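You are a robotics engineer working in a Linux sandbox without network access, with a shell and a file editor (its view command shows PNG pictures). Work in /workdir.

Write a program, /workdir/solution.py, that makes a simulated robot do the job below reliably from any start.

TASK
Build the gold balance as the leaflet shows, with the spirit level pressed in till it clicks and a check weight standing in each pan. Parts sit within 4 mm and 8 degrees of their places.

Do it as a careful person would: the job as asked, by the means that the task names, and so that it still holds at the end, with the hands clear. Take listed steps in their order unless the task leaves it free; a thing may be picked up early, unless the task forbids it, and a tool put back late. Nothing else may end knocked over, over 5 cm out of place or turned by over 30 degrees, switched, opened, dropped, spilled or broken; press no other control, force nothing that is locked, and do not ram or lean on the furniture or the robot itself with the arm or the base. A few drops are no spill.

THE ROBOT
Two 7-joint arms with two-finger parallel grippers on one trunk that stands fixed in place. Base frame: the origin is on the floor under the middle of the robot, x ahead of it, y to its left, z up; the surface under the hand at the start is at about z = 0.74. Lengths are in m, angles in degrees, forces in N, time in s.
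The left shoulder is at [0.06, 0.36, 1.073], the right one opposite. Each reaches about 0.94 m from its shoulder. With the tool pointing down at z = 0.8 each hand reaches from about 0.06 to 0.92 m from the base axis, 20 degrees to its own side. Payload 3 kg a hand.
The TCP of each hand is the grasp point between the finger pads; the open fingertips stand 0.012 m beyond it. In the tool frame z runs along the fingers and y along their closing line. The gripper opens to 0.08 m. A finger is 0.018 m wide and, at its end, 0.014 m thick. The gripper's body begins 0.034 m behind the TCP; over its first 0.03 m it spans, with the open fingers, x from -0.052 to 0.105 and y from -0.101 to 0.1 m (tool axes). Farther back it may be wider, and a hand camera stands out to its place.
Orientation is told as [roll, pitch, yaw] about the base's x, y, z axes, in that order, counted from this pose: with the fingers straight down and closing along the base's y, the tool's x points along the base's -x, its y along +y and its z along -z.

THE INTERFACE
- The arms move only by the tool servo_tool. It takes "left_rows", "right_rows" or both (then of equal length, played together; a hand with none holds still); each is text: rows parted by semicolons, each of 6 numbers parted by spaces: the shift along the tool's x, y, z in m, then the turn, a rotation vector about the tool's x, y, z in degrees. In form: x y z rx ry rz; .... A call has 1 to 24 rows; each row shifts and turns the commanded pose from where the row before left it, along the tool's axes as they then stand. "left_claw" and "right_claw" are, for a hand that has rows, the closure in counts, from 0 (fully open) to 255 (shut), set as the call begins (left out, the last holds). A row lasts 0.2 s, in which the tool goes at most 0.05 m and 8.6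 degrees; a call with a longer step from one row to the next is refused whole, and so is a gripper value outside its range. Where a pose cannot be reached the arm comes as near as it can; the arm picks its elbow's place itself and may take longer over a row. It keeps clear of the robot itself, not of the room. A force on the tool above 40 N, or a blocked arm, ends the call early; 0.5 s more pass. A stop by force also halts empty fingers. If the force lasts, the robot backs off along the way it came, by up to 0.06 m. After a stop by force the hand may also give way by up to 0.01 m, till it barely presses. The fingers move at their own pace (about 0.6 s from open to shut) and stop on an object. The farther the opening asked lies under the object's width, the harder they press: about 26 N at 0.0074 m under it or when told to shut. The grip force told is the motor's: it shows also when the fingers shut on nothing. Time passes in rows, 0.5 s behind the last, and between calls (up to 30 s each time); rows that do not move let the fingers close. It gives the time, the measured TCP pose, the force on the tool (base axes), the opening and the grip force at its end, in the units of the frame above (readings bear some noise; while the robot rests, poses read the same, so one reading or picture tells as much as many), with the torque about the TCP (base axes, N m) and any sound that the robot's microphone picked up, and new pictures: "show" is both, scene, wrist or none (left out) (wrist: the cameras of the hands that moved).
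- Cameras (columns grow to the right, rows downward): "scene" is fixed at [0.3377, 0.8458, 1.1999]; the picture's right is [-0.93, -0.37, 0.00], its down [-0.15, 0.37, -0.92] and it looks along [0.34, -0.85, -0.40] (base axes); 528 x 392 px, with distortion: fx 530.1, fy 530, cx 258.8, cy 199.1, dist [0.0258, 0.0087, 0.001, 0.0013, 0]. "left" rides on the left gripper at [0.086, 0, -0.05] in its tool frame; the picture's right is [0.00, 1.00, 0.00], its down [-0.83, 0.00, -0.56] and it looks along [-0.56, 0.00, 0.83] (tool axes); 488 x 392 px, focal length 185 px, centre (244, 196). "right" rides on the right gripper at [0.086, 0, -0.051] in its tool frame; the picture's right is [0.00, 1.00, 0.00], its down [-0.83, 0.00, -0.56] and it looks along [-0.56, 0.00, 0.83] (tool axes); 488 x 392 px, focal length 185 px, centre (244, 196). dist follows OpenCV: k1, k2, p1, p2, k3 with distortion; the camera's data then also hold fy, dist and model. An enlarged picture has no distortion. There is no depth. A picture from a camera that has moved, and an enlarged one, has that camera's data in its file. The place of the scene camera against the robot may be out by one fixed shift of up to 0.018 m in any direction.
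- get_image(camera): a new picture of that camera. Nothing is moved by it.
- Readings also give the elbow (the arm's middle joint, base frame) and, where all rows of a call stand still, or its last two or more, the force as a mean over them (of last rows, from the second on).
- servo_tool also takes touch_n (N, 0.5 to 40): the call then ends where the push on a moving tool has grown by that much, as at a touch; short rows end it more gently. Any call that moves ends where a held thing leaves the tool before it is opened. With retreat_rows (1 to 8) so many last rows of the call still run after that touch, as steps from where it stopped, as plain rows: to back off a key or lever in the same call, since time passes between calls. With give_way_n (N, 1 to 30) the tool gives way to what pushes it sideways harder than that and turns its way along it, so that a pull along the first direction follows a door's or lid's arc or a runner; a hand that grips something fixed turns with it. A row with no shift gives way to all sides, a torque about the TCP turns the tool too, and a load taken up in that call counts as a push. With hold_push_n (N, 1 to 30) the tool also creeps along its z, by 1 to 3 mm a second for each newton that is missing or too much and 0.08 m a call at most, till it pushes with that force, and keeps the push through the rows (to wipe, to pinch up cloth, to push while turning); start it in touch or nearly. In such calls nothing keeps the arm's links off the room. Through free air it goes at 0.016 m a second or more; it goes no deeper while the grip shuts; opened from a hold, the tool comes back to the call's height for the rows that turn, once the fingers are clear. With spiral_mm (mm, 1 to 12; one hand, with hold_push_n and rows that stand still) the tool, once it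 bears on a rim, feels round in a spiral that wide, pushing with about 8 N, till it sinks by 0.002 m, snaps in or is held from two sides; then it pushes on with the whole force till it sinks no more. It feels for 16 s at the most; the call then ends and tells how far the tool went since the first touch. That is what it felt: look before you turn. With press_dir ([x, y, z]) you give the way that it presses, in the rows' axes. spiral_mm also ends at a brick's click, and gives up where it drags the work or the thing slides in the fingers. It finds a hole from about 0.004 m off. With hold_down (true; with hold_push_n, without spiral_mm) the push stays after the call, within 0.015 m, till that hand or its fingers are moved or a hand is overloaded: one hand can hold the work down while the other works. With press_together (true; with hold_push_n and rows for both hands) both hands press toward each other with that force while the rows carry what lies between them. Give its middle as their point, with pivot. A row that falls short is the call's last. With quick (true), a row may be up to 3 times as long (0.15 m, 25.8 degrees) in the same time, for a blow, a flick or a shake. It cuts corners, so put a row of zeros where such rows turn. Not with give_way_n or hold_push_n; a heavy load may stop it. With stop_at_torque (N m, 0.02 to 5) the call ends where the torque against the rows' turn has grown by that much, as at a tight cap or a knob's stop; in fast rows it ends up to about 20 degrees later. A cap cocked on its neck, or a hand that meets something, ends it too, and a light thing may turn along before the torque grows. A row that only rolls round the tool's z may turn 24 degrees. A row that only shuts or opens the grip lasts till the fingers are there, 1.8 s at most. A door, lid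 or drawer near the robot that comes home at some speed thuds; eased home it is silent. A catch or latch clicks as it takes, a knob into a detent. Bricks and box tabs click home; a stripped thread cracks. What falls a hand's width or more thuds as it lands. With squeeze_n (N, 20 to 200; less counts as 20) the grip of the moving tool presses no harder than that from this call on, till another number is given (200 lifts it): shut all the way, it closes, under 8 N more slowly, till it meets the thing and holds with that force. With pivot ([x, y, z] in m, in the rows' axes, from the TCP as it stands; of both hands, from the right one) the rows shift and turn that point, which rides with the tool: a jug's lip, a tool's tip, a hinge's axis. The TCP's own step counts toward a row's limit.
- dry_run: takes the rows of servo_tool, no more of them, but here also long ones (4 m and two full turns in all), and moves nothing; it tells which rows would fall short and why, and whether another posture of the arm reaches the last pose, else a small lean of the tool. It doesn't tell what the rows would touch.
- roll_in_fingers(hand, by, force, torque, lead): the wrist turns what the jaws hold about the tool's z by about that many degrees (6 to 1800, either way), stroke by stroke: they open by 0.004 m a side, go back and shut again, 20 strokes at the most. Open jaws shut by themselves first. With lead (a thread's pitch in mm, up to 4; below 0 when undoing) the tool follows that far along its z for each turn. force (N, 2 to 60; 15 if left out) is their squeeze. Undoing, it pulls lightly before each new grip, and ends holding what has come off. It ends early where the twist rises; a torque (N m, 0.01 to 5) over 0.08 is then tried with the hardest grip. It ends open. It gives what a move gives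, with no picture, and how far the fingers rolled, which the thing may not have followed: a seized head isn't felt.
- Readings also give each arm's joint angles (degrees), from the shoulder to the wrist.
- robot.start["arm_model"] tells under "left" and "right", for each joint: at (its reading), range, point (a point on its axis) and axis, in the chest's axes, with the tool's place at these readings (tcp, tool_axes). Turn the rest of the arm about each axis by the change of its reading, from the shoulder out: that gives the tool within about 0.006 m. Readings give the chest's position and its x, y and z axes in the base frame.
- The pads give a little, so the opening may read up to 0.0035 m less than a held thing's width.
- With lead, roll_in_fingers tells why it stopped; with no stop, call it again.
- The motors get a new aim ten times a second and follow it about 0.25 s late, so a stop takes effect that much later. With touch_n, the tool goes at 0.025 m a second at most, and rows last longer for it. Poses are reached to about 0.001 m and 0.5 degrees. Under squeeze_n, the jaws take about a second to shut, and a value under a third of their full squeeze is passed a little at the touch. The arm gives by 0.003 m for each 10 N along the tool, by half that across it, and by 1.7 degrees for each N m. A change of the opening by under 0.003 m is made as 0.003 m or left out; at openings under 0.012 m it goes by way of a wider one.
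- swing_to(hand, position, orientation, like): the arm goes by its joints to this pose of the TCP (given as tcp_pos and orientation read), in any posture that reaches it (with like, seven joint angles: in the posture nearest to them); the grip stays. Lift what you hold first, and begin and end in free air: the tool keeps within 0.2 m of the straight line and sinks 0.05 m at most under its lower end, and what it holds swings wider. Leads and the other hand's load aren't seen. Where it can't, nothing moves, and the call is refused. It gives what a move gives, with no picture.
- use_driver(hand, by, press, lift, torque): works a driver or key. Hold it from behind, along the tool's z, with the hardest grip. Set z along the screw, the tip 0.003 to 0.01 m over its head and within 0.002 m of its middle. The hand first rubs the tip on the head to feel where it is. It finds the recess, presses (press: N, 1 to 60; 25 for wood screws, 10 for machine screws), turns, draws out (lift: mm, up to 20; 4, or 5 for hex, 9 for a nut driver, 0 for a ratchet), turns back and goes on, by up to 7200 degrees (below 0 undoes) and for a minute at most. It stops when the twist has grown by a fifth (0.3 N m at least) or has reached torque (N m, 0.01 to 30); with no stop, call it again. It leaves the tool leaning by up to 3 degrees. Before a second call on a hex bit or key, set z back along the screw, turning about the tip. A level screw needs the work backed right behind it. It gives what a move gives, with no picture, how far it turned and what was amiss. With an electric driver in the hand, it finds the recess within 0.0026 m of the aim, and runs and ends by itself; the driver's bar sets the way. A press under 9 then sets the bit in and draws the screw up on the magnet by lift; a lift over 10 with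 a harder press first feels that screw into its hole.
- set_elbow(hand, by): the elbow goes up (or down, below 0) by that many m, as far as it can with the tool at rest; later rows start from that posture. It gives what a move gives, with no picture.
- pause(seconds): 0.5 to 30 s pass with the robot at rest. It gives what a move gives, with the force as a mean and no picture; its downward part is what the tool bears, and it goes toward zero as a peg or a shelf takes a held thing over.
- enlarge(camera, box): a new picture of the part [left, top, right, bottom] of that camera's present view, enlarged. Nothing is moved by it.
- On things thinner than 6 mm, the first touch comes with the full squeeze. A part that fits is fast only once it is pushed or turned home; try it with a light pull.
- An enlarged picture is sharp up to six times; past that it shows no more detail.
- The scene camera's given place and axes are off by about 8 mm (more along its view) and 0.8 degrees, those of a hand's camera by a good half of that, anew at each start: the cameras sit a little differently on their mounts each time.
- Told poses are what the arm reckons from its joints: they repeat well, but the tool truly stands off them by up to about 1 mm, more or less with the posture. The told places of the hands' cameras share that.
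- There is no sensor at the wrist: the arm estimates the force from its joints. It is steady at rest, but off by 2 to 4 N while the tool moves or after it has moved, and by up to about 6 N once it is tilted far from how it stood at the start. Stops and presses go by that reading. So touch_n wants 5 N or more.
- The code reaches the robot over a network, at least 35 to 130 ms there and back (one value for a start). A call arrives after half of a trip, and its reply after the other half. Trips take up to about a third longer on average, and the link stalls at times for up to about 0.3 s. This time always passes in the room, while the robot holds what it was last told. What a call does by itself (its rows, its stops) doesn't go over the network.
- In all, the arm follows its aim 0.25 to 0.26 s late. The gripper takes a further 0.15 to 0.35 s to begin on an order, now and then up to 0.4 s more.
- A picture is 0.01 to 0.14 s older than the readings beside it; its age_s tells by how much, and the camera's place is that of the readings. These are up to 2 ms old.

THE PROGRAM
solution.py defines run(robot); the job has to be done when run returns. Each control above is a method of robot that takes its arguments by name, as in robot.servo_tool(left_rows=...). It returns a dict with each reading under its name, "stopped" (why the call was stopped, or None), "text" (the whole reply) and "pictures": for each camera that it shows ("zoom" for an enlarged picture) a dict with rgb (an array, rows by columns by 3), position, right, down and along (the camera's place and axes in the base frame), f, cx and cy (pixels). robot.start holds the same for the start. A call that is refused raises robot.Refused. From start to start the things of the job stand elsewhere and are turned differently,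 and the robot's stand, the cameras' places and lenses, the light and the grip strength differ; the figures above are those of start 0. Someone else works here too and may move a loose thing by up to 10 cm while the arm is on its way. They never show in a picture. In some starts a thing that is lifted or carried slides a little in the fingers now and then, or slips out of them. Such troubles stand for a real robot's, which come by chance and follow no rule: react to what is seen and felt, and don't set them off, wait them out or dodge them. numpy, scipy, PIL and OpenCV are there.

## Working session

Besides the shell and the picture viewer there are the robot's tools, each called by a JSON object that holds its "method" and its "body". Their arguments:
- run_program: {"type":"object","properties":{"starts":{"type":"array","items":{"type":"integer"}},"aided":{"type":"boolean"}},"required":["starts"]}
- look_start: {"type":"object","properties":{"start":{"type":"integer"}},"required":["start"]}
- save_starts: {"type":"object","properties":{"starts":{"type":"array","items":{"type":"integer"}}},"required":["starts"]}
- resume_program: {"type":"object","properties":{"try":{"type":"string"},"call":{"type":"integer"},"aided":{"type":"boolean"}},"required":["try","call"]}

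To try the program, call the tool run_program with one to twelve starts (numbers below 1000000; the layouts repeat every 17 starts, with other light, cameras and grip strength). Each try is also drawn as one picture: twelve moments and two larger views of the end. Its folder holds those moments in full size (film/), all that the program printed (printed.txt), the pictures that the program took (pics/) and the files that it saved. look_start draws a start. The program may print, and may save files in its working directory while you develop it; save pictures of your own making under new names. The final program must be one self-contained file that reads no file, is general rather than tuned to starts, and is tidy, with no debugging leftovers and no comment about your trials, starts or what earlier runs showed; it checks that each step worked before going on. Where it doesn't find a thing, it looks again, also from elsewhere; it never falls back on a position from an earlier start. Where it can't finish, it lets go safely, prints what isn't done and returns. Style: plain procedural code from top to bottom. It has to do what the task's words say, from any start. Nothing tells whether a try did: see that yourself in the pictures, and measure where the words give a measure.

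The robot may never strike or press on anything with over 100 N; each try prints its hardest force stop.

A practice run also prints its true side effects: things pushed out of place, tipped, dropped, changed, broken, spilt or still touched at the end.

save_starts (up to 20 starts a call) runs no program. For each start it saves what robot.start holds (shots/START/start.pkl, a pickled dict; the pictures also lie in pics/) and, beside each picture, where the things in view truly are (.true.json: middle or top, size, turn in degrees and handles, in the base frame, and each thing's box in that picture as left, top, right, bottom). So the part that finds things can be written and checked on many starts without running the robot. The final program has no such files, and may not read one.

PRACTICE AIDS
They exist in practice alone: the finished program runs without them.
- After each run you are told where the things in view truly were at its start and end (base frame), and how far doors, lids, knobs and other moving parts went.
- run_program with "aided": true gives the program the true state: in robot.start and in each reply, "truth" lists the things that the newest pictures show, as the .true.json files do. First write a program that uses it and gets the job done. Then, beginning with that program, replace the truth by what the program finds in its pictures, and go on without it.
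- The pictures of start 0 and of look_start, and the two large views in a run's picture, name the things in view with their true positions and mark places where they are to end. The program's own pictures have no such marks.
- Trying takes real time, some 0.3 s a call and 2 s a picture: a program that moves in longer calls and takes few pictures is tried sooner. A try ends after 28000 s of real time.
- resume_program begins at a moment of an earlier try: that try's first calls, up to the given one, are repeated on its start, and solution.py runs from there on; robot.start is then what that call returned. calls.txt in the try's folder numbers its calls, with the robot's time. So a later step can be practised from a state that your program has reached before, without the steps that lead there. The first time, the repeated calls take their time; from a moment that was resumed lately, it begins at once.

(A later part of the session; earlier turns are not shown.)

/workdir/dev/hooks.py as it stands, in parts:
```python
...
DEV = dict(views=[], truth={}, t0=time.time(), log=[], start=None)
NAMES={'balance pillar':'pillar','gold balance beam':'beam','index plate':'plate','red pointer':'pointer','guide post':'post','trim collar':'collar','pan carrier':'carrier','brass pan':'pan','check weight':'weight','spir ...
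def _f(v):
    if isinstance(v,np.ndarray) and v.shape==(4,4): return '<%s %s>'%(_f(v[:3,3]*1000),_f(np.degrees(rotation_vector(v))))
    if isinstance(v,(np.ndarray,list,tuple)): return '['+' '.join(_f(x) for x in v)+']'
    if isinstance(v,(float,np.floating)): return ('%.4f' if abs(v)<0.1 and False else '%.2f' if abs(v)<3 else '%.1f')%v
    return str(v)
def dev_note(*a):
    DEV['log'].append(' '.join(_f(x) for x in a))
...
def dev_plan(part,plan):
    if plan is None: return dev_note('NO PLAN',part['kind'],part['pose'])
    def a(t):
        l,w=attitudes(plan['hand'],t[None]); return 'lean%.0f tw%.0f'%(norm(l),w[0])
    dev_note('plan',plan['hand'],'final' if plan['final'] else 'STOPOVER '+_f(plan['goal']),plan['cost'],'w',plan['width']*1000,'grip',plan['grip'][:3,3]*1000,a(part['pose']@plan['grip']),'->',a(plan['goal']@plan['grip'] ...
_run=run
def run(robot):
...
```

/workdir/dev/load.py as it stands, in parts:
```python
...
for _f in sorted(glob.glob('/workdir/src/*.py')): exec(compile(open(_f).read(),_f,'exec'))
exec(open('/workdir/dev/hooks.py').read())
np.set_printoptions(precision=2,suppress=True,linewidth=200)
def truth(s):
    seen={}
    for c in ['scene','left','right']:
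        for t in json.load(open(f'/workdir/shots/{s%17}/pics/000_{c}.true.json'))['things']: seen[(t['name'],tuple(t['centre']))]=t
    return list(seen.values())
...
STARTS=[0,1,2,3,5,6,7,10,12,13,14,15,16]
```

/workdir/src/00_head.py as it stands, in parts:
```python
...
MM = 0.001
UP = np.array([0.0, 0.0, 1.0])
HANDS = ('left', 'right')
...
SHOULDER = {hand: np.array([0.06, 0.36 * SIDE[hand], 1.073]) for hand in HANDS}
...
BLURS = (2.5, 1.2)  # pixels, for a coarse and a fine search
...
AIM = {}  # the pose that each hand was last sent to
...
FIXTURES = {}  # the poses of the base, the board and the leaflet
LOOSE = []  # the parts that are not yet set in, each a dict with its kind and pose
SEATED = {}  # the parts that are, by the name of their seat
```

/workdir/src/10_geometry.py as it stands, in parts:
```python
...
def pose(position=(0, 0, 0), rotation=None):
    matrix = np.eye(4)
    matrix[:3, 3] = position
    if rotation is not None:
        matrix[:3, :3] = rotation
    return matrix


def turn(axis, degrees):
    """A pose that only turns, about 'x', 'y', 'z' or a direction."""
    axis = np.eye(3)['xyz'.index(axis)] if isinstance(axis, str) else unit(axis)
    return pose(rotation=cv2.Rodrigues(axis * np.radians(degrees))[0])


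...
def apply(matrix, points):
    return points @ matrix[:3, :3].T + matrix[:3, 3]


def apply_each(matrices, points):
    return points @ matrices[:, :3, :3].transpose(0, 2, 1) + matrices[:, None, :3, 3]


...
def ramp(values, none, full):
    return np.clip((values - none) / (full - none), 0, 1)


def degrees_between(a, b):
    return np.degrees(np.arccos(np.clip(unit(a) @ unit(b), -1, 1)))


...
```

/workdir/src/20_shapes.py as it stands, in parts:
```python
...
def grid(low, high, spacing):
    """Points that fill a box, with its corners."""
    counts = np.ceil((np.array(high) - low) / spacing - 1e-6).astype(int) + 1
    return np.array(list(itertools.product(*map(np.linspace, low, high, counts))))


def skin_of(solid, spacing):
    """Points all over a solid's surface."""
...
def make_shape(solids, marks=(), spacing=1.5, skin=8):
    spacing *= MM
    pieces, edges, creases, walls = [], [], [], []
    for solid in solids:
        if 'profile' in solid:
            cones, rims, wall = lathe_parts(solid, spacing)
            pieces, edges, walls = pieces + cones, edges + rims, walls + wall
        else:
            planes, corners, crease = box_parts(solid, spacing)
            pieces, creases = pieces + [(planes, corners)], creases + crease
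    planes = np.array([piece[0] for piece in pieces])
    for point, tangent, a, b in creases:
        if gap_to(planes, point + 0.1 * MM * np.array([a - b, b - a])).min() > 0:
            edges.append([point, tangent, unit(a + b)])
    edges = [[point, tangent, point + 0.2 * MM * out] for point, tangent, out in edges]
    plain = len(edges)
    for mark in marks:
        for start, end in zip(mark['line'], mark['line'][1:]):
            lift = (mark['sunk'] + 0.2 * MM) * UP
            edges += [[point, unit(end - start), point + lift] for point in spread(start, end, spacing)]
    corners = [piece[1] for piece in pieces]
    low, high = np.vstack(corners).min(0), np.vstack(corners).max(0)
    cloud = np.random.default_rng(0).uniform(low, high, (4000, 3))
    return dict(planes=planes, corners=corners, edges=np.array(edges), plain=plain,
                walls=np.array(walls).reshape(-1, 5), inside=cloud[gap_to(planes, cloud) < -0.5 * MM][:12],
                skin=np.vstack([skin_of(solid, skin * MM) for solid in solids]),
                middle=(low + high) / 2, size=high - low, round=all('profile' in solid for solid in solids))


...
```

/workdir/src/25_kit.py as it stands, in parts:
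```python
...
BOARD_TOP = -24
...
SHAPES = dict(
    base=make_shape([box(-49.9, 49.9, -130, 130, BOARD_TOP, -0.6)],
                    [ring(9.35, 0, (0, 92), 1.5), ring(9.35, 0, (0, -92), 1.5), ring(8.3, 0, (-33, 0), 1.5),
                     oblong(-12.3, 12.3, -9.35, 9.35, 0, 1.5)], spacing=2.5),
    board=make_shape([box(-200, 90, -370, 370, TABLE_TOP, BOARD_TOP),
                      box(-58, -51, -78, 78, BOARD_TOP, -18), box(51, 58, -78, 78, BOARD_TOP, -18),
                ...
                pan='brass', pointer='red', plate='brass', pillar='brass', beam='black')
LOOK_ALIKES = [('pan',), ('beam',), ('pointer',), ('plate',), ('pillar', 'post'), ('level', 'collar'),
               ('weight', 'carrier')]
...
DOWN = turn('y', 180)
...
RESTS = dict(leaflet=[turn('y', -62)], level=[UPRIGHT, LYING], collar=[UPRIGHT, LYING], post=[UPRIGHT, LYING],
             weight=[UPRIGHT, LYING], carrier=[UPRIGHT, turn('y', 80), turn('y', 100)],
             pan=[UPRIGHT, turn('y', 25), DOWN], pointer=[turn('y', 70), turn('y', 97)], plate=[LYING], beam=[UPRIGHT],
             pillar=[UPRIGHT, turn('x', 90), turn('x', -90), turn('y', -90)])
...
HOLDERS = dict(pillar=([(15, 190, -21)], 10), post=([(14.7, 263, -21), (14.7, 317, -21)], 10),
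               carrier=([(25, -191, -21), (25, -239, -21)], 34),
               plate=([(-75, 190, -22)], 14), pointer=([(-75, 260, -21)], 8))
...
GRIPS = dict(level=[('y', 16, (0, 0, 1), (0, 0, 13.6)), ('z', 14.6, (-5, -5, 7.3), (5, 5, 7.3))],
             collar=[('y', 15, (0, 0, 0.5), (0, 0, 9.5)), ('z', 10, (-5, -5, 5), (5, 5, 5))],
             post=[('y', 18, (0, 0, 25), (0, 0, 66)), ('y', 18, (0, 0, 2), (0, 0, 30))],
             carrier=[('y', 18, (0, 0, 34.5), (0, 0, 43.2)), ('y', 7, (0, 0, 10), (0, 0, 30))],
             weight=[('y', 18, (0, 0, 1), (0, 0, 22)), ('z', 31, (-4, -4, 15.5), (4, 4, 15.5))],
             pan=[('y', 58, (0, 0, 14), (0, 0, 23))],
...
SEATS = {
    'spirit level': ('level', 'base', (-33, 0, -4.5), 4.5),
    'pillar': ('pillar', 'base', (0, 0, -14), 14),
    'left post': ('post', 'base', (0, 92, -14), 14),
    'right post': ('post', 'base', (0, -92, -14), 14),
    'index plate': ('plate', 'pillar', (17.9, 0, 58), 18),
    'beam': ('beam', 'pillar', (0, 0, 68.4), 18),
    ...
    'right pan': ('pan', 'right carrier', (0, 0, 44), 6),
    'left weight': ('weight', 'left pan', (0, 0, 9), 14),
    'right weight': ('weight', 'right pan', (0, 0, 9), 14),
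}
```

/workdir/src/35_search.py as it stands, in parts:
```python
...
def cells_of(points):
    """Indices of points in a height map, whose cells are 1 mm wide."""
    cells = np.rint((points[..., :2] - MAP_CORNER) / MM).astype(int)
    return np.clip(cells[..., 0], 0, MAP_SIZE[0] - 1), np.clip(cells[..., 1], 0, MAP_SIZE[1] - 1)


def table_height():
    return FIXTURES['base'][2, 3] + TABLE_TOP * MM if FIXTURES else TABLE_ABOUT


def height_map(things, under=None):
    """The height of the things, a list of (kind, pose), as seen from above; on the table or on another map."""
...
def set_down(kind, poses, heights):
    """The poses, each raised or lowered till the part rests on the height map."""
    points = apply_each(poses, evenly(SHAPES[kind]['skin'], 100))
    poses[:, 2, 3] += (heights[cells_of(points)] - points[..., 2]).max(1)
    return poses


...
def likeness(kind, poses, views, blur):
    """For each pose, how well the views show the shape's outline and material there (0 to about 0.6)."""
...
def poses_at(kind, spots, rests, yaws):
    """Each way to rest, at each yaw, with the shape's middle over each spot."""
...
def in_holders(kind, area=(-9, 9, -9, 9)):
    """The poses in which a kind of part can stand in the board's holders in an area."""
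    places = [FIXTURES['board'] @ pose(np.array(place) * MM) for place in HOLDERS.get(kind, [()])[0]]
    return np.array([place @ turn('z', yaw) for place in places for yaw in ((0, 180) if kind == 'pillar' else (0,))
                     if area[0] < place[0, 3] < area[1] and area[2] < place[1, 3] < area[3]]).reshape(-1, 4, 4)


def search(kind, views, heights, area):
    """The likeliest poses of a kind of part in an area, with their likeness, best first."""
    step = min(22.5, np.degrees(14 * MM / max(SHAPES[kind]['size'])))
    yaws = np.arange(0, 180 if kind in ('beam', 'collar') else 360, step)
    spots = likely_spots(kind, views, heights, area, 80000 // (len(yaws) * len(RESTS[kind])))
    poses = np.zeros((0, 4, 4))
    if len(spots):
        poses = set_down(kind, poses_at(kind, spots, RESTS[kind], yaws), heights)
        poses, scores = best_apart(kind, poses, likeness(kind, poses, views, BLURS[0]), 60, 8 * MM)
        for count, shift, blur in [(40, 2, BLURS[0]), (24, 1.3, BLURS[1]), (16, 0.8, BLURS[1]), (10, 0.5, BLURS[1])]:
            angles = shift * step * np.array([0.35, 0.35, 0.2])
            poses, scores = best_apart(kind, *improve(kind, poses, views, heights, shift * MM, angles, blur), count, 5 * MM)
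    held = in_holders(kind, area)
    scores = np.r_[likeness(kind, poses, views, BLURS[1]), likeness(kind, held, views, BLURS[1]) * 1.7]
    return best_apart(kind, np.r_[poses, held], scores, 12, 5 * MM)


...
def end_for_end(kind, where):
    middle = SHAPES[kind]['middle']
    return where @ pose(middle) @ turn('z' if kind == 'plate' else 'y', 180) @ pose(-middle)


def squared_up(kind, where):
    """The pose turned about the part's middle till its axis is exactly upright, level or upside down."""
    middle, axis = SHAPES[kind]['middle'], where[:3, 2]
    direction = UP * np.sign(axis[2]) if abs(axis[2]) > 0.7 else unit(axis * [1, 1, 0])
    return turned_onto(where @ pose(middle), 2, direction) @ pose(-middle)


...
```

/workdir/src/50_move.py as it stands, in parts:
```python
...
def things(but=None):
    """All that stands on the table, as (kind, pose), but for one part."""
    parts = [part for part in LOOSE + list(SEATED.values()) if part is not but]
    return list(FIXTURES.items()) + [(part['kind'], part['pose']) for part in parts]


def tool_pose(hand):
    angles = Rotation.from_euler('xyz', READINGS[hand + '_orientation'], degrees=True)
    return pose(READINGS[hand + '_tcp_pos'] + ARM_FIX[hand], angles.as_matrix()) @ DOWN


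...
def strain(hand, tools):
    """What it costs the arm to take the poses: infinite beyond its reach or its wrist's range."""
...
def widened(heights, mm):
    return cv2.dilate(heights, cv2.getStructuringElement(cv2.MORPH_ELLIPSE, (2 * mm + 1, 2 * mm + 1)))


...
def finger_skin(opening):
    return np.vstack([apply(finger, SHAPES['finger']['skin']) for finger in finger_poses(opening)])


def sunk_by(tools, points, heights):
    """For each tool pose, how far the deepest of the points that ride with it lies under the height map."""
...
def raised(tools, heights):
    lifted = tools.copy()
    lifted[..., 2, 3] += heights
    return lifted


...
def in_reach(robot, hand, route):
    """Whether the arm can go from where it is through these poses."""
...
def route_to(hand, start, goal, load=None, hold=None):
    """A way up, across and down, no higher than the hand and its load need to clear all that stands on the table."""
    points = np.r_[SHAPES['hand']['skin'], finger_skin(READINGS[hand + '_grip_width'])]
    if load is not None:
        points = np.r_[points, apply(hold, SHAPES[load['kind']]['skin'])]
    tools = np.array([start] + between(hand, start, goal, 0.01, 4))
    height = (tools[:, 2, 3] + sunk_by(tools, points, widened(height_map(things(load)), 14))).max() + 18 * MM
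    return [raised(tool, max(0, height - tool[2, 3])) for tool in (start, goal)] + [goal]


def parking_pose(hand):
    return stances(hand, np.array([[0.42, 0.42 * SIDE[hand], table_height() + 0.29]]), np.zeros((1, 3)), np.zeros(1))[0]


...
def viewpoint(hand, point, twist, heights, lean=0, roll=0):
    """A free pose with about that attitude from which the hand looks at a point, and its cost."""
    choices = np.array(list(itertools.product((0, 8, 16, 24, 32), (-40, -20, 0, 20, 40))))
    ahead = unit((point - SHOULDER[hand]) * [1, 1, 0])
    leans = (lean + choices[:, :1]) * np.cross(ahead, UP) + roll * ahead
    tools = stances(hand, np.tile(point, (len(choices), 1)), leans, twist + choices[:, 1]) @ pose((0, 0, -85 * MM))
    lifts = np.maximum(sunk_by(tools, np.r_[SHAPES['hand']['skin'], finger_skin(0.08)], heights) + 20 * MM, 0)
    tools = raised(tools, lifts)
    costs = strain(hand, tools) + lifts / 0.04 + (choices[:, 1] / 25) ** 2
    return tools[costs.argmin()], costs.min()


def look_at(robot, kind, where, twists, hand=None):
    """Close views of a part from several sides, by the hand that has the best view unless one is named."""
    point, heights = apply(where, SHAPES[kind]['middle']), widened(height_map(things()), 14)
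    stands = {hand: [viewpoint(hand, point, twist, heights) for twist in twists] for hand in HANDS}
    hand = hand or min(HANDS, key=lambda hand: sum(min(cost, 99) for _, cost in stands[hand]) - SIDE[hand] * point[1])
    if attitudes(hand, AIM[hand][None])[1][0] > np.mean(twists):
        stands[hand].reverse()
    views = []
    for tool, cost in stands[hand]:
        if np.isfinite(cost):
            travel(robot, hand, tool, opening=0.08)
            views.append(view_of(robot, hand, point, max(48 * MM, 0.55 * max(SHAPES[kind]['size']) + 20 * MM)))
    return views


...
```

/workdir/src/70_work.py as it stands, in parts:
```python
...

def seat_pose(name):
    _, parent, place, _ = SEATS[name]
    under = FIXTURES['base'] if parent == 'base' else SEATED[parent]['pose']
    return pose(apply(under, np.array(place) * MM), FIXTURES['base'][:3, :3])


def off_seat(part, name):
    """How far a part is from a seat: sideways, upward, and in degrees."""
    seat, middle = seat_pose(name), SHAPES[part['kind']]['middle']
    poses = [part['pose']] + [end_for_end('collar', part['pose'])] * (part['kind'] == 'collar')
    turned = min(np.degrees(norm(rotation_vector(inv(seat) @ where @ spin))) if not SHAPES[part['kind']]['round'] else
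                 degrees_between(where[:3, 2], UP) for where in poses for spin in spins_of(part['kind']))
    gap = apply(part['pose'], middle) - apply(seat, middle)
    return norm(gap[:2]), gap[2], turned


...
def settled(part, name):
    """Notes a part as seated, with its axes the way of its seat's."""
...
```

View /workdir/runs/010_start13/film.png

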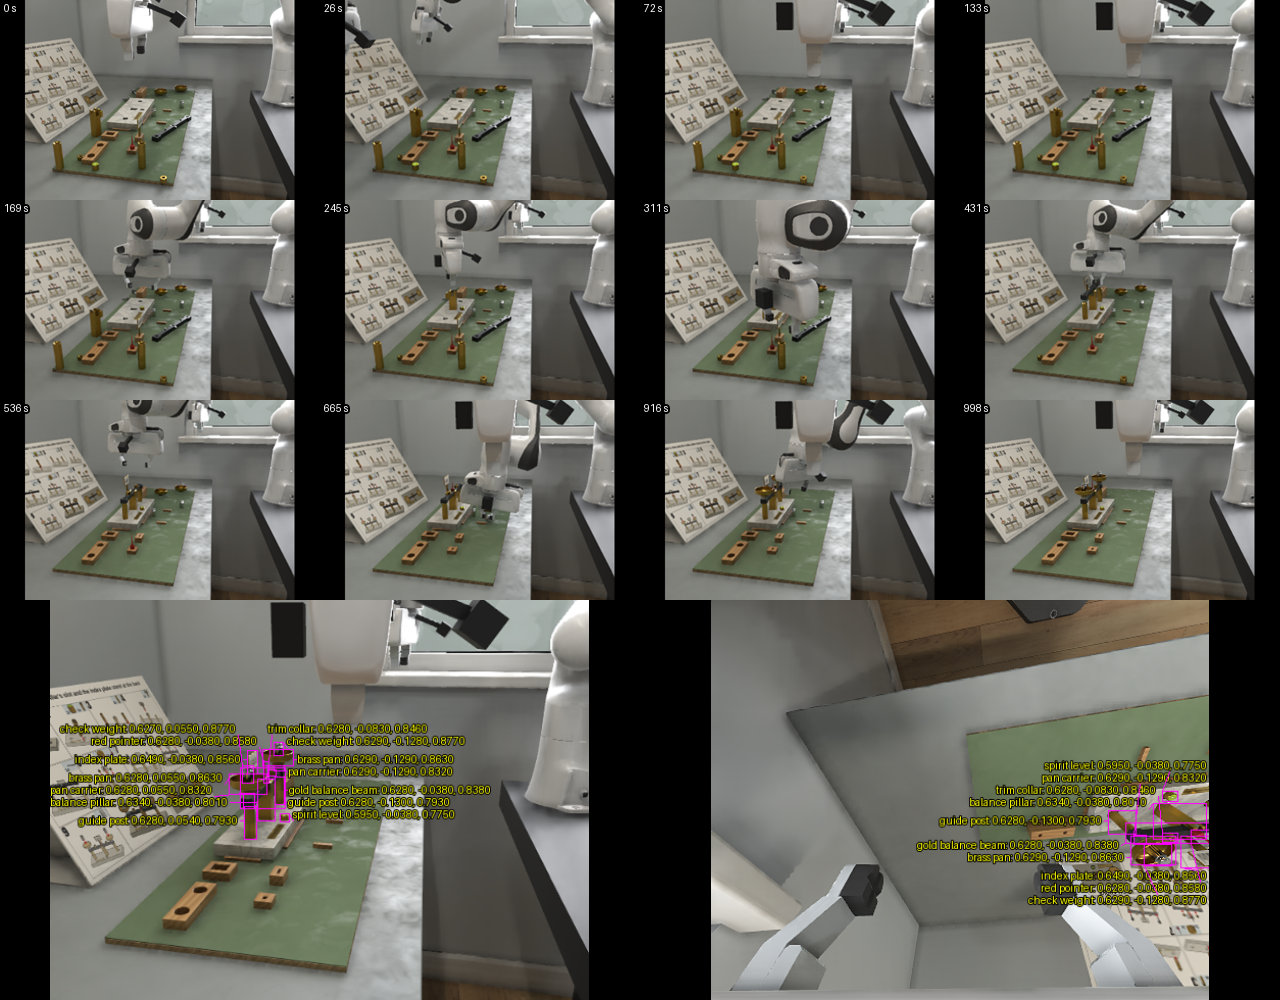

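```bash
cd /workdir && cp -r src /tmp/src_v1 && cat > src/60_plan.py <<'E'
# ---------------------------------------------------------------- planning how to move a part

def spins_of(kind):
    """The turns about its axis that leave a part as it was."""
    step = 22.5 if SHAPES[kind]['round'] else 180 if kind == 'beam' else 360
    return np.array([turn('z', angle) for angle in np.arange(0, 360, step)])


def tidied(kind, where):
    """The same pose of a part, told with a collar's upper end up and a round part's x pointing downward."""
    if kind == 'collar' and where[2, 2] < 0:
        where = end_for_end(kind, where)
    return where @ turn('z', np.degrees(np.arctan2(-where[2, 1], -where[2, 0])) * SHAPES[kind]['round'])


def opening_for(width):
    return max(width + 10 * MM, 15 * MM)


def fouling(kind, grips, width):
    """How far the shut fingers would reach into the part where it is wider than at the grip."""
    depths = []
    for some in np.array_split(inv(grips).astype(np.float32), len(grips) // 300 + 1):
        x, y, z = np.moveaxis(apply_each(some, SHAPES[kind]['fine skin']), 2, 0)
        in_way = (abs(x) < 10 * MM) & (abs(y) > width / 2 + 1 * MM) & (z > -25 * MM)
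        depths.append(np.where(in_way, 12.9 * MM - z, 0).max(1))
    return np.maximum(np.concatenate(depths), 0)


def grips_of(kind, where, closing, width, low, high):
    """Tool poses in the part's frame, with the pads on the area from low to high."""
    sides = [turn('z', spin + 90 * (closing == 'x')) for spin in np.arange(0, 360, 22.5 if SHAPES[kind]['round'] else 180)]
    if closing == 'z':
        sides = [turn('x', 90), turn('x', -90)]
    turns = np.array([side @ turn('y', angle) @ DOWN for side in sides for angle in np.arange(0, 360, 7.5)])
    turns = turns[(where @ turns)[:, 2, 2] < -0.57]
    inset = np.minimum(7 * MM, (high - low) / 2)
    grips = [pose(point) @ one @ pose((0, 0, -3 * MM)) for point in grid(low + inset, high - inset, 10 * MM) for one in turns]
    return np.array(grips).reshape(-1, 4, 4)


def purchase(grips, low, high):
    """How long a stretch of the area from low to high lies between the pads, and how far in from their tips."""
    x, _, z = np.moveaxis(apply_each(inv(grips), grid(low, high, 1 * MM)), 2, 0)
    inside = (abs(x) < 8.5 * MM) & (z > -5 * MM) & (z < 11.7 * MM)
    spans = [np.where(inside, along, -1).max(1) - np.where(inside, along, 1).min(1) for along in (x, z)]
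    return np.hypot(*spans) * inside.any(1), 12.3 * MM - np.where(inside, z, 1).min(1)


def drawn_back(grips, wheres, by):
    """The grips, moved between the pads so that the tool comes up by that much."""
    upward = (wheres @ grips)[:, 2, :3] * [1, 0, 1]
    steps = upward * (np.maximum(by, 0) / (upward ** 2).sum(1))[:, None]
    moved = grips.copy()
    moved[:, :3, 3] += np.einsum('nij,nj->ni', grips[:, :3, :3], steps)
    return moved


def obstacle_maps(obstacles):
    """Height maps, widened by the room that the fingers and the hand need, and would like."""
    heights = height_map(obstacles)
    return {room: widened(heights, room) for room in (0, 2, 6, 8, 18)}


def lift_needed(tools, width, maps, own):
    """How far tools must rise for the hand to clear the maps and own, the part's map, with the fingers shut or open."""
    fingers = sunk_by(tools, np.r_[finger_skin(width), finger_skin(opening_for(width))], maps[2])
    body = sunk_by(tools, SHAPES['hand']['skin'], np.maximum(maps[8], own))
    return np.maximum(fingers + 1.5 * MM, body + 4 * MM)


def crowding(tools, width, maps):
    """What it costs to come near other things."""
    return (ramp(sunk_by(tools, finger_skin(opening_for(width)), maps[6]), -1 * MM, 5 * MM)
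            + ramp(sunk_by(tools, SHAPES['hand']['skin'], maps[18]), -12 * MM, 10 * MM))


def pickups(kind, where, maps):
    """The ways to pick a part up, in sets by hand and grip. A far part may be tipped a little by the shutting jaws."""
    sets, middle = [], SHAPES[kind]['middle']
    own = widened(height_map([(kind, where)]), 8)
    for hand, (number, (closing, *sizes)), tip in itertools.product(HANDS, enumerate(GRIPS[kind]), (0, 9)):
        width, low, high = (np.array(size) * MM for size in sizes)
        outward = (where[:3, 3] - SHOULDER[hand]) * [1, 1, 0]
        if tip and (norm(outward) < 0.76 or closing != 'z'):
            continue
        taken = where @ pose(middle) @ turn(np.cross(outward, UP) @ where[:3, :3], tip) @ pose(-middle)
        grips = grips_of(kind, taken, closing, width, low, high)
        grips = grips[np.isfinite(strain(hand, taken @ grips))] if len(grips) else grips
        if not len(grips):
            continue
        grips[:, :3, 3] -= grips[:, :3, 2] * fouling(kind, grips, width)[:, None]
        grips = drawn_back(grips, taken, lift_needed(taken @ grips, width, maps, own))
        costs = strain(hand, taken @ grips) + crowding(taken @ grips, width, maps)
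        costs += tip / 3 + 2 * number * (kind not in ('beam', 'pillar'))
        usable = (purchase(grips, low, high)[0] > 3.5 * MM) & np.isfinite(costs)
        if usable.any():
            sets.append(dict(hand=hand, width=width, area=(low, high), taken=taken, own=own, grips=grips[usable],
                             costs=costs[usable]))
    return sets


def plans_for(kind, sets, goal, depth, maps):
    """Ways to take a part to the goal in one of the grips, cheapest first. Into a deep hole it may slide the last bit."""
    plans, goals = [], goal @ spins_of(kind)
    own = widened(height_map([(kind, goal)]), 8)
    for way in sets:
        hand, width = way['hand'], way['width']
        grips, ends = np.repeat(way['grips'], len(goals), 0), np.tile(goals, (len(way['grips']), 1, 1))
        costs = np.repeat(way['costs'], len(goals)) + 1.5 * strain(hand, ends @ grips)
        best = np.argsort(costs)[:min(3000, np.isfinite(costs).sum())]
        if not len(best):
            continue
        grips, ends, costs = grips[best], ends[best], costs[best]
        lifts = lift_needed(ends @ grips, width, maps, own)
        shorts = np.clip(lifts - 3 * MM, 0, 6 * MM) * (depth > 25 * MM)
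        grips = drawn_back(grips, ends, lifts - shorts)
        held, inset = purchase(grips, *way['area'])
        best = np.flatnonzero(held > 3.5 * MM)[:600]
        if not len(best):
            continue
        grips, ends, costs, shorts, held, inset = (array[best] for array in (grips, ends, costs, shorts, held, inset))
        clear = lift_needed(way['taken'] @ grips, width, maps, way['own']) < 0.5 * MM
        clear &= fouling(kind, grips, width) < 0.3 * MM
        costs += crowding(raised(ends @ grips, shorts), width, maps) + shorts / (6 * MM)
        costs += 3 * ramp(held, 12 * MM, 3 * MM) ** 2 + 3 * ramp(inset, 5 * MM, 0) ** 2
        costs += norm(grips[:, :3, 3] - SHAPES[kind]['middle'], axis=1) / 0.04
        plans += [dict(hand=hand, width=width, pick=way['taken'] @ grips[i], grip=grips[i], goal=ends[i], depth=depth,
                       short=shorts[i], cost=costs[i]) for i in np.flatnonzero(clear)]
    return sorted(plans, key=lambda plan: plan['cost'])


def first_in_reach(robot, plans):
    """The cheapest plan that the arm can follow; one like a plan that it can't isn't tried."""
    refused = []
    for plan in plans:
        pick, place = plan['pick'], plan['goal'] @ plan['grip']
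        if any(hand == plan['hand'] and abs(ends - [pick, place]).max() < 0.3 for hand, ends in refused):
            continue
        if in_reach(robot, plan['hand'], [raised(pick, 0.12), pick, raised(pick, 0.12), raised(place, 0.08), place]):
            return plan
        refused.append((plan['hand'], np.array([pick, place])))
        if len(refused) == 12:
            break
    return None


def free_spots(heights, near, radius, shun):
    """Bare, level spots on the board and the marble with that much room, nearest to a point first."""
    board = FIXTURES['board']
    spots = apply(board, grid((-0.175, -0.33, 0), (0.035, 0.33, 0), 15 * MM))
    cells, room = cells_of(spots), int(radius / MM)
    spots[:, 2] = height_map(FIXTURES.items())[cells]
    free = np.maximum(widened(heights, room)[cells] - spots[:, 2], spots[:, 2] + widened(-heights, room)[cells]) < 0.5 * MM
    free &= np.minimum(abs(spots[:, 2] - board[2, 3]), abs(spots[:, 2] - board[2, 3] - BOARD_TOP * MM)) < 2 * MM
    holes = [(seat_pose(name)[:3, 3], radius + 10 * MM) for name in SEATS if SEATS[name][1] == 'base']
    for place, distance in holes + shun:
        free &= norm((spots - place)[:, :2], axis=1) > distance
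    chosen = []
    for spot in sorted(spots[free], key=lambda spot: norm(spot - near)):
        if all(norm(spot - other) > 50 * MM for other in chosen):
            chosen.append(spot)
    return chosen


def stopovers(part, seat, heights, shun):
    """Poses in which a part can be left to be gripped anew, each with its depth: upright ones and lying ones."""
    kind, board, size = part['kind'], FIXTURES['board'], SHAPES[part['kind']]['size']
    near = np.array([min(board[0, 3] - 0.14, 0.6), (seat[1, 3] + part['pose'][1, 3]) / 4, seat[2, 3]])
    upright, lying = [], []
    if kind not in ('carrier', 'pointer', 'plate'):
        spots = free_spots(heights, near, norm(size[:2]) / 2 + 5 * MM, shun)
        spots = spots[:4] + [spot for spot in spots[4:] if spot[2] > board[2, 3] - 5 * MM][:3]
        upright = [(pose(spot, board[:3, :3]), 0) for spot in spots]
    for place in in_holders(kind):
        depth = HOLDERS[kind][1] * MM
        empty = heights[cells_of(place[:3, 3])] < place[2, 3] + depth + 3 * MM
        if empty and all(norm((place[:3, 3] - spot)[:2]) > distance for spot, distance in shun):
            upright.append((place, depth))
    rests = [rest for rest in RESTS[kind] if abs(rest[2, 2]) < 0.5][:3 if kind == 'pillar' else 1]
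    spots = [spot for spot in free_spots(heights, near, max(size) / 2 + 10 * MM, shun) if spot[2] < board[2, 3] - 5 * MM]
    for spot, rest, heading in itertools.product(spots[:4], rests, (90, -90, 135, -135, 180, 45, -45)):
        yaw = heading - np.degrees(np.arctan2(rest[1, 2], rest[0, 2]))
        lying.append((set_down(kind, poses_at(kind, spot[None], [rest], [yaw]), heights)[0], 0))
    return upright, lying


def way_aside(robot, part, name, sets, maps, shun):
    """A plan that takes the part to a stopover, if may be to one from which it can get to its seat; or None."""
    kind, seat, depth = part['kind'], seat_pose(name), SEATS[name][3] * MM
    upright, lying = stopovers(part, seat, maps[0], shun)
    onward = [stop for stop in upright if plans_for(kind, pickups(kind, stop[0], maps), seat, depth, maps)]
    last_resort = []
    for stop in onward + lying:
        plans = plans_for(kind, sets, *stop, maps)
        further = pickups(kind, stop[0], maps) if plans else []
        goals = [(seat, depth)] + onward * int(stop[0][2, 2] < 0.9)
        if any(first_in_reach(robot, plans_for(kind, further, *goal, maps)) for goal in goals if further):
            if plan := first_in_reach(robot, plans):
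                return plan
        last_resort += plans[:1]
    return first_in_reach(robot, sorted(last_resort, key=lambda plan: plan['cost']))


def next_move(robot, part, name, direct=True, shun=()):
    """A plan that takes the part to its seat or else to a stopover, away from the (place, distance) to shun; or None."""
    kind, parent, _, depth = SEATS[name]
    maps = obstacle_maps(things(part))
    sets = pickups(kind, part['pose'], maps)
    if not sets:
        return None
    plan = direct and first_in_reach(robot, plans_for(kind, sets, seat_pose(name), depth * MM, maps))
    if plan:
        return plan | dict(part=part, onto=parent)
    plan = way_aside(robot, part, name, sets, maps, [(part['pose'][:3, 3], 25 * MM), *shun])
    return plan and plan | dict(part=part, onto=None)


def seat_of(kind):
    """The name of the first empty seat for a kind of part."""
    return next(name for name in SEATS if SEATS[name][0] == kind and name not in SEATED)


def room_making_move(robot, part, name):
    """A plan that takes away a loose part which keeps the hand from this one or from its seat; or None."""
    places = np.array([part['pose'][:3, 3], seat_pose(name)[:3, 3]])
    others = [(norm((places - other['pose'][:3, 3])[:, :2], axis=1).min() - SHAPES[other['kind']]['size'].max(), index)
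              for index, other in enumerate(LOOSE) if other is not part]
    for distance, index in sorted(others):
        if distance < 0.08:
            shun = [(place, 0.125) for place in places]
            if plan := next_move(robot, LOOSE[index], seat_of(LOOSE[index]['kind']), False, shun):
                return plan
    return None


def gets_hemmed_in(part):
    """Whether the parts that are set in before this one would make it much harder to pick up."""
    kind, names = part['kind'], list(SEATS)
    before = [(SEATS[name][0], seat_pose(name)) for name in names[:names.index(seat_of(kind))]]
    now, later = (min((way['costs'].min() for way in pickups(kind, part['pose'], obstacle_maps(obstacles))), default=np.inf)
                  for obstacles in (FIXTURES.items(), list(FIXTURES.items()) + before))
    return later > max(now + 1.5, 3)


E
python - <<'E'
p='src/20_shapes.py'; s=open(p).read()
s=s.replace("""                skin=np.vstack([skin_of(solid, skin * MM) for solid in solids]),
                middle=(low + high) / 2, size=high - low, round=all('profile' in solid for solid in solids))""",
"""                skin=np.vstack([skin_of(solid, skin * MM) for solid in solids]),
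                middle=(low + high) / 2, size=high - low, round=all('profile' in solid for solid in solids),
                fine_skin=np.vstack([skin_of(solid, 2 * spacing) for solid in solids]).astype(np.float32))""")
open(p,'w').write(s)
p='src/60_plan.py'; s=open(p).read(); s=s.replace("['fine skin']","['fine_skin']"); open(p,'w').write(s)
p='src/25_kit.py'; s=open(p).read()
s=s.replace("""carrier=[('y', 18, (0, 0, 34.5), (0, 0, 43.2)), ('y', 7, (0, 0, 10), (0, 0, 30))],""",
"""carrier=[('y', 18, (0, 0, 34.5), (0, 0, 43.2)), ('y', 7, (0, 0, 10), (0, 0, 30)),
                      ('z', 10, (-8, -3, 39), (-5, 3, 39))],""")
s=s.replace("('plate', 'pillar', (17.9, 0, 58), 18)","('plate', 'pillar', (17.9, 0, 61.5), 14.5)").replace("('weight', 'left pan', (0, 0, 9), 14)","('weight', 'left pan', (0, 0, 10.3), 13)").replace("('weight', 'right pan', (0, 0, 9), 14)","('weight', 'right pan', (0, 0, 10.3), 13)")
s=s.replace("""LOOK_ALIKES = [('pan',), ('beam',), ('pointer',), ('plate',), ('pillar', 'post'), ('level', 'collar'),""","""LOOK_ALIKES = [('pan',), ('beam',), ('pointer',), ('pillar', 'post'), ('plate',), ('level', 'collar'),""")
open(p,'w').write(s)
p='src/35_search.py'; s=open(p).read()
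s=s.replace("""    scores = np.r_[likeness(kind, poses, views, BLURS[1]), likeness(kind, held, views, BLURS[1]) * 1.7]
""","""    favour = np.r_[np.ones(len(poses)), np.full(len(held), 3 if kind == 'plate' else 1.5)]
    scores = likeness(kind, np.r_[poses, held], views, BLURS[1]) * favour
""")
open(p,'w').write(s)
p='src/50_move.py'; s=open(p).read()
s=s.replace('''def tool_pose(hand):''','''def seat_pose(name):
    """Where a step's part belongs, going by where the part under it is or will be."""
    parent, place = SEATS[name][1:3]
    under = FIXTURES['base'] if parent == 'base' else SEATED[parent]['pose'] if parent in SEATED else seat_pose(parent)
    return pose(apply(under, np.array(place) * MM), FIXTURES['base'][:3, :3])


def skyline(load=None):
    """The heights to keep above on the way: any part that is still loose might stand anywhere."""
    kinds = [SEATS[name][0] for name in SEATS if name not in SEATED]
    tallest = max((SHAPES[kind]['size'][2] for kind in kinds), default=0)
    return np.maximum(widened(height_map(things(load)), 14), table_height() + tallest + 7 * MM)


def tool_pose(hand):''')
s=s.replace("sunk_by(tools, points, widened(height_map(things(load)), 14))).max() + 18 * MM","sunk_by(tools, points, skyline(load))).max() + 16 * MM")
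s=s.replace("finger_skin(0.08)], heights) + 20 * MM, 0)","finger_skin(0.08)], heights) + 16 * MM, 0)")
s=s.replace("point, heights = apply(where, SHAPES[kind]['middle']), widened(height_map(things()), 14)","point, heights = apply(where, SHAPES[kind]['middle']), skyline()")
open(p,'w').write(s)
E
cat > dev/t11.py <<'E'
exec(open('/workdir/dev/load.py').read())
class Fake:
    Refused=ValueError
    def dry_run(self,**k): return dict(text='ok')
R=Fake()
def note(tag,t,part,plan):
    dev_plan(part,plan); DEV['log'][-1]=f'{tag:14s} {time.time()-t:.1f}s '+DEV['log'][-1]
    if plan: plan['part']['pose']=tidied(plan['part']['kind'],plan['goal'])
for s in (map(int,sys.argv[1:]) if len(sys.argv)>1 else STARTS):
    FIXTURES.clear(); SEATED.clear(); DEV['log'].clear()
    F,Lo=pickle.load(open(f'/workdir/dev/cache_{s}.pkl','rb')); FIXTURES.update(F); LOOSE[:]=Lo
    for h in HANDS: AIM[h]=parking_pose(h)
    H=height_map(FIXTURES.items())
    for p in list(LOOSE):
        c=apply(p['pose'],SHAPES[p['kind']]['middle'])
        if min(norm(c-t['centre']) for t in truth(s) if NAMES.get(t['name'])==p['kind'])>0.02: LOOSE[:]=[q for q in LOOSE if q is not p]; continue
        if p['kind']=='pillar' and c[2]>0.8: p['pose']=in_holders('pillar')[0]
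        elif p['kind'] not in ('plate','pointer') and (abs(p['pose'][2,2])>0.95 or (p['kind']!='carrier' and abs(p['pose'][2,2])<0.3)): p['pose']=set_down(p['kind'],squared_up(p['kind'],p['pose'])[None],H)[0]
        p['pose']=tidied(p['kind'],p['pose'])
    t0=time.time()
    for p in list(LOOSE):
        t=time.time()
        if gets_hemmed_in(p): note('early '+p['kind'],t,p,next_move(R,p,seat_of(p['kind']),False,[(FIXTURES['base'][:3,3],0.14)]))
    for name in SEATS:
        kind=SEATS[name][0]; done=None
        for i in range(5):
            parts=sorted([p for p in LOOSE if p['kind']==kind],key=lambda p:norm(p['pose'][:3,3]-seat_pose(name)[:3,3]))
            if not parts: break
            t=time.time(); plan=None
            for part in parts: plan=plan or next_move(R,part,name)
            plan=plan or room_making_move(R,parts[0],name)
            note(name,t,parts[0],plan)
            if plan is None: break
            if plan['onto']:
                if plan['cost']<6 and i==0: DEV['log'].pop()
                done=plan['part']; break
        done=done or (parts[0] if parts else dict(kind=kind)); done['pose']=seat_pose(name); settled(done,name)
    print('== start',s,round(time.time()-t0)); print('\n'.join(DEV['log']),flush=True)
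E
python - <<'E'
p='/workdir/dev/hooks.py'; s=open(p).read()
old=s[s.index("    dev_note('plan',plan['hand']"):s.index("_run=run")]
s=s.replace(old,"""    dev_note('plan',plan['part']['kind'],plan['hand'],'final' if plan['onto'] else 'STOP '+_f((plan['goal'][:3,3]*1000).round().astype(int))+' t%.0f'%degrees_between(plan['goal'][:3,2],UP),plan['cost'],'w%.0f'%(plan['width']*1000),'grip',(plan['grip'][:3,3]*1000).round().astype(int),a(plan['pick']),'->',a(plan['goal']@plan['grip']),'short%.0f'%(plan['short']*1000) if plan['short'] else '')
""")
open(p,'w').write(s)
E
export OMP_NUM_THREADS=1; (timeout 550 python dev/t11.py 0 1 2 3 5 6 7 > /tmp/a.txt 2>&1 &  timeout 550 python dev/t11.py 10 12 13 14 15 16 > /tmp/b.txt 2>&1; wait); cat /tmp/a.txt /tmp/b.txt | cut -c1-150
```

```text
Traceback (most recent call last):
  File "/workdir/dev/t11.py", line 23, in <module>
    if gets_hemmed_in(p): note('early '+p['kind'],t,p,next_move(R,p,seat_of(p['kind']),False,[(FIXTURES['base'][:3,3],0.14)]))
       ~~~~~~~~~~~~~~^^^
  File "/workdir/src/60_plan.py", line 240, in gets_hemmed_in
    before = [(SEATS[name][0], seat_pose(name)) for name in names[:names.index(seat_of(kind))]]
                               ~~~~~~~~~^^^^^^
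  File "/workdir/src/70_work.py", line 185, in seat_pose
    under = FIXTURES['base'] if parent == 'base' else SEATED[parent]['pose']
                                                      ~~~~~~^^^^^^^^
KeyError: 'pillar'
Traceback (most recent call last):
  File "/workdir/dev/t11.py", line 23, in <module>
    if gets_hemmed_in(p): note('early '+p['kind'],t,p,next_move(R,p,seat_of(p['kind']),False,[(FIXTURES['base'][:3,3],0.14)]))
       ~~~~~~~~~~~~~~^^^
  File "/workdir/src/60_plan.py", line 240, in gets_hemmed_in
    before = [(SEATS[name][0], seat_pose(name)) for name in names[:names.index(seat_of(kind))]]
                               ~~~~~~~~~^^^^^^
  File "/workdir/src/70_work.py", line 185, in seat_pose
    under = FIXTURES['base'] if parent == 'base' else SEATED[parent]['pose']
                                                      ~~~~~~^^^^^^^^
KeyError: 'pillar'
```

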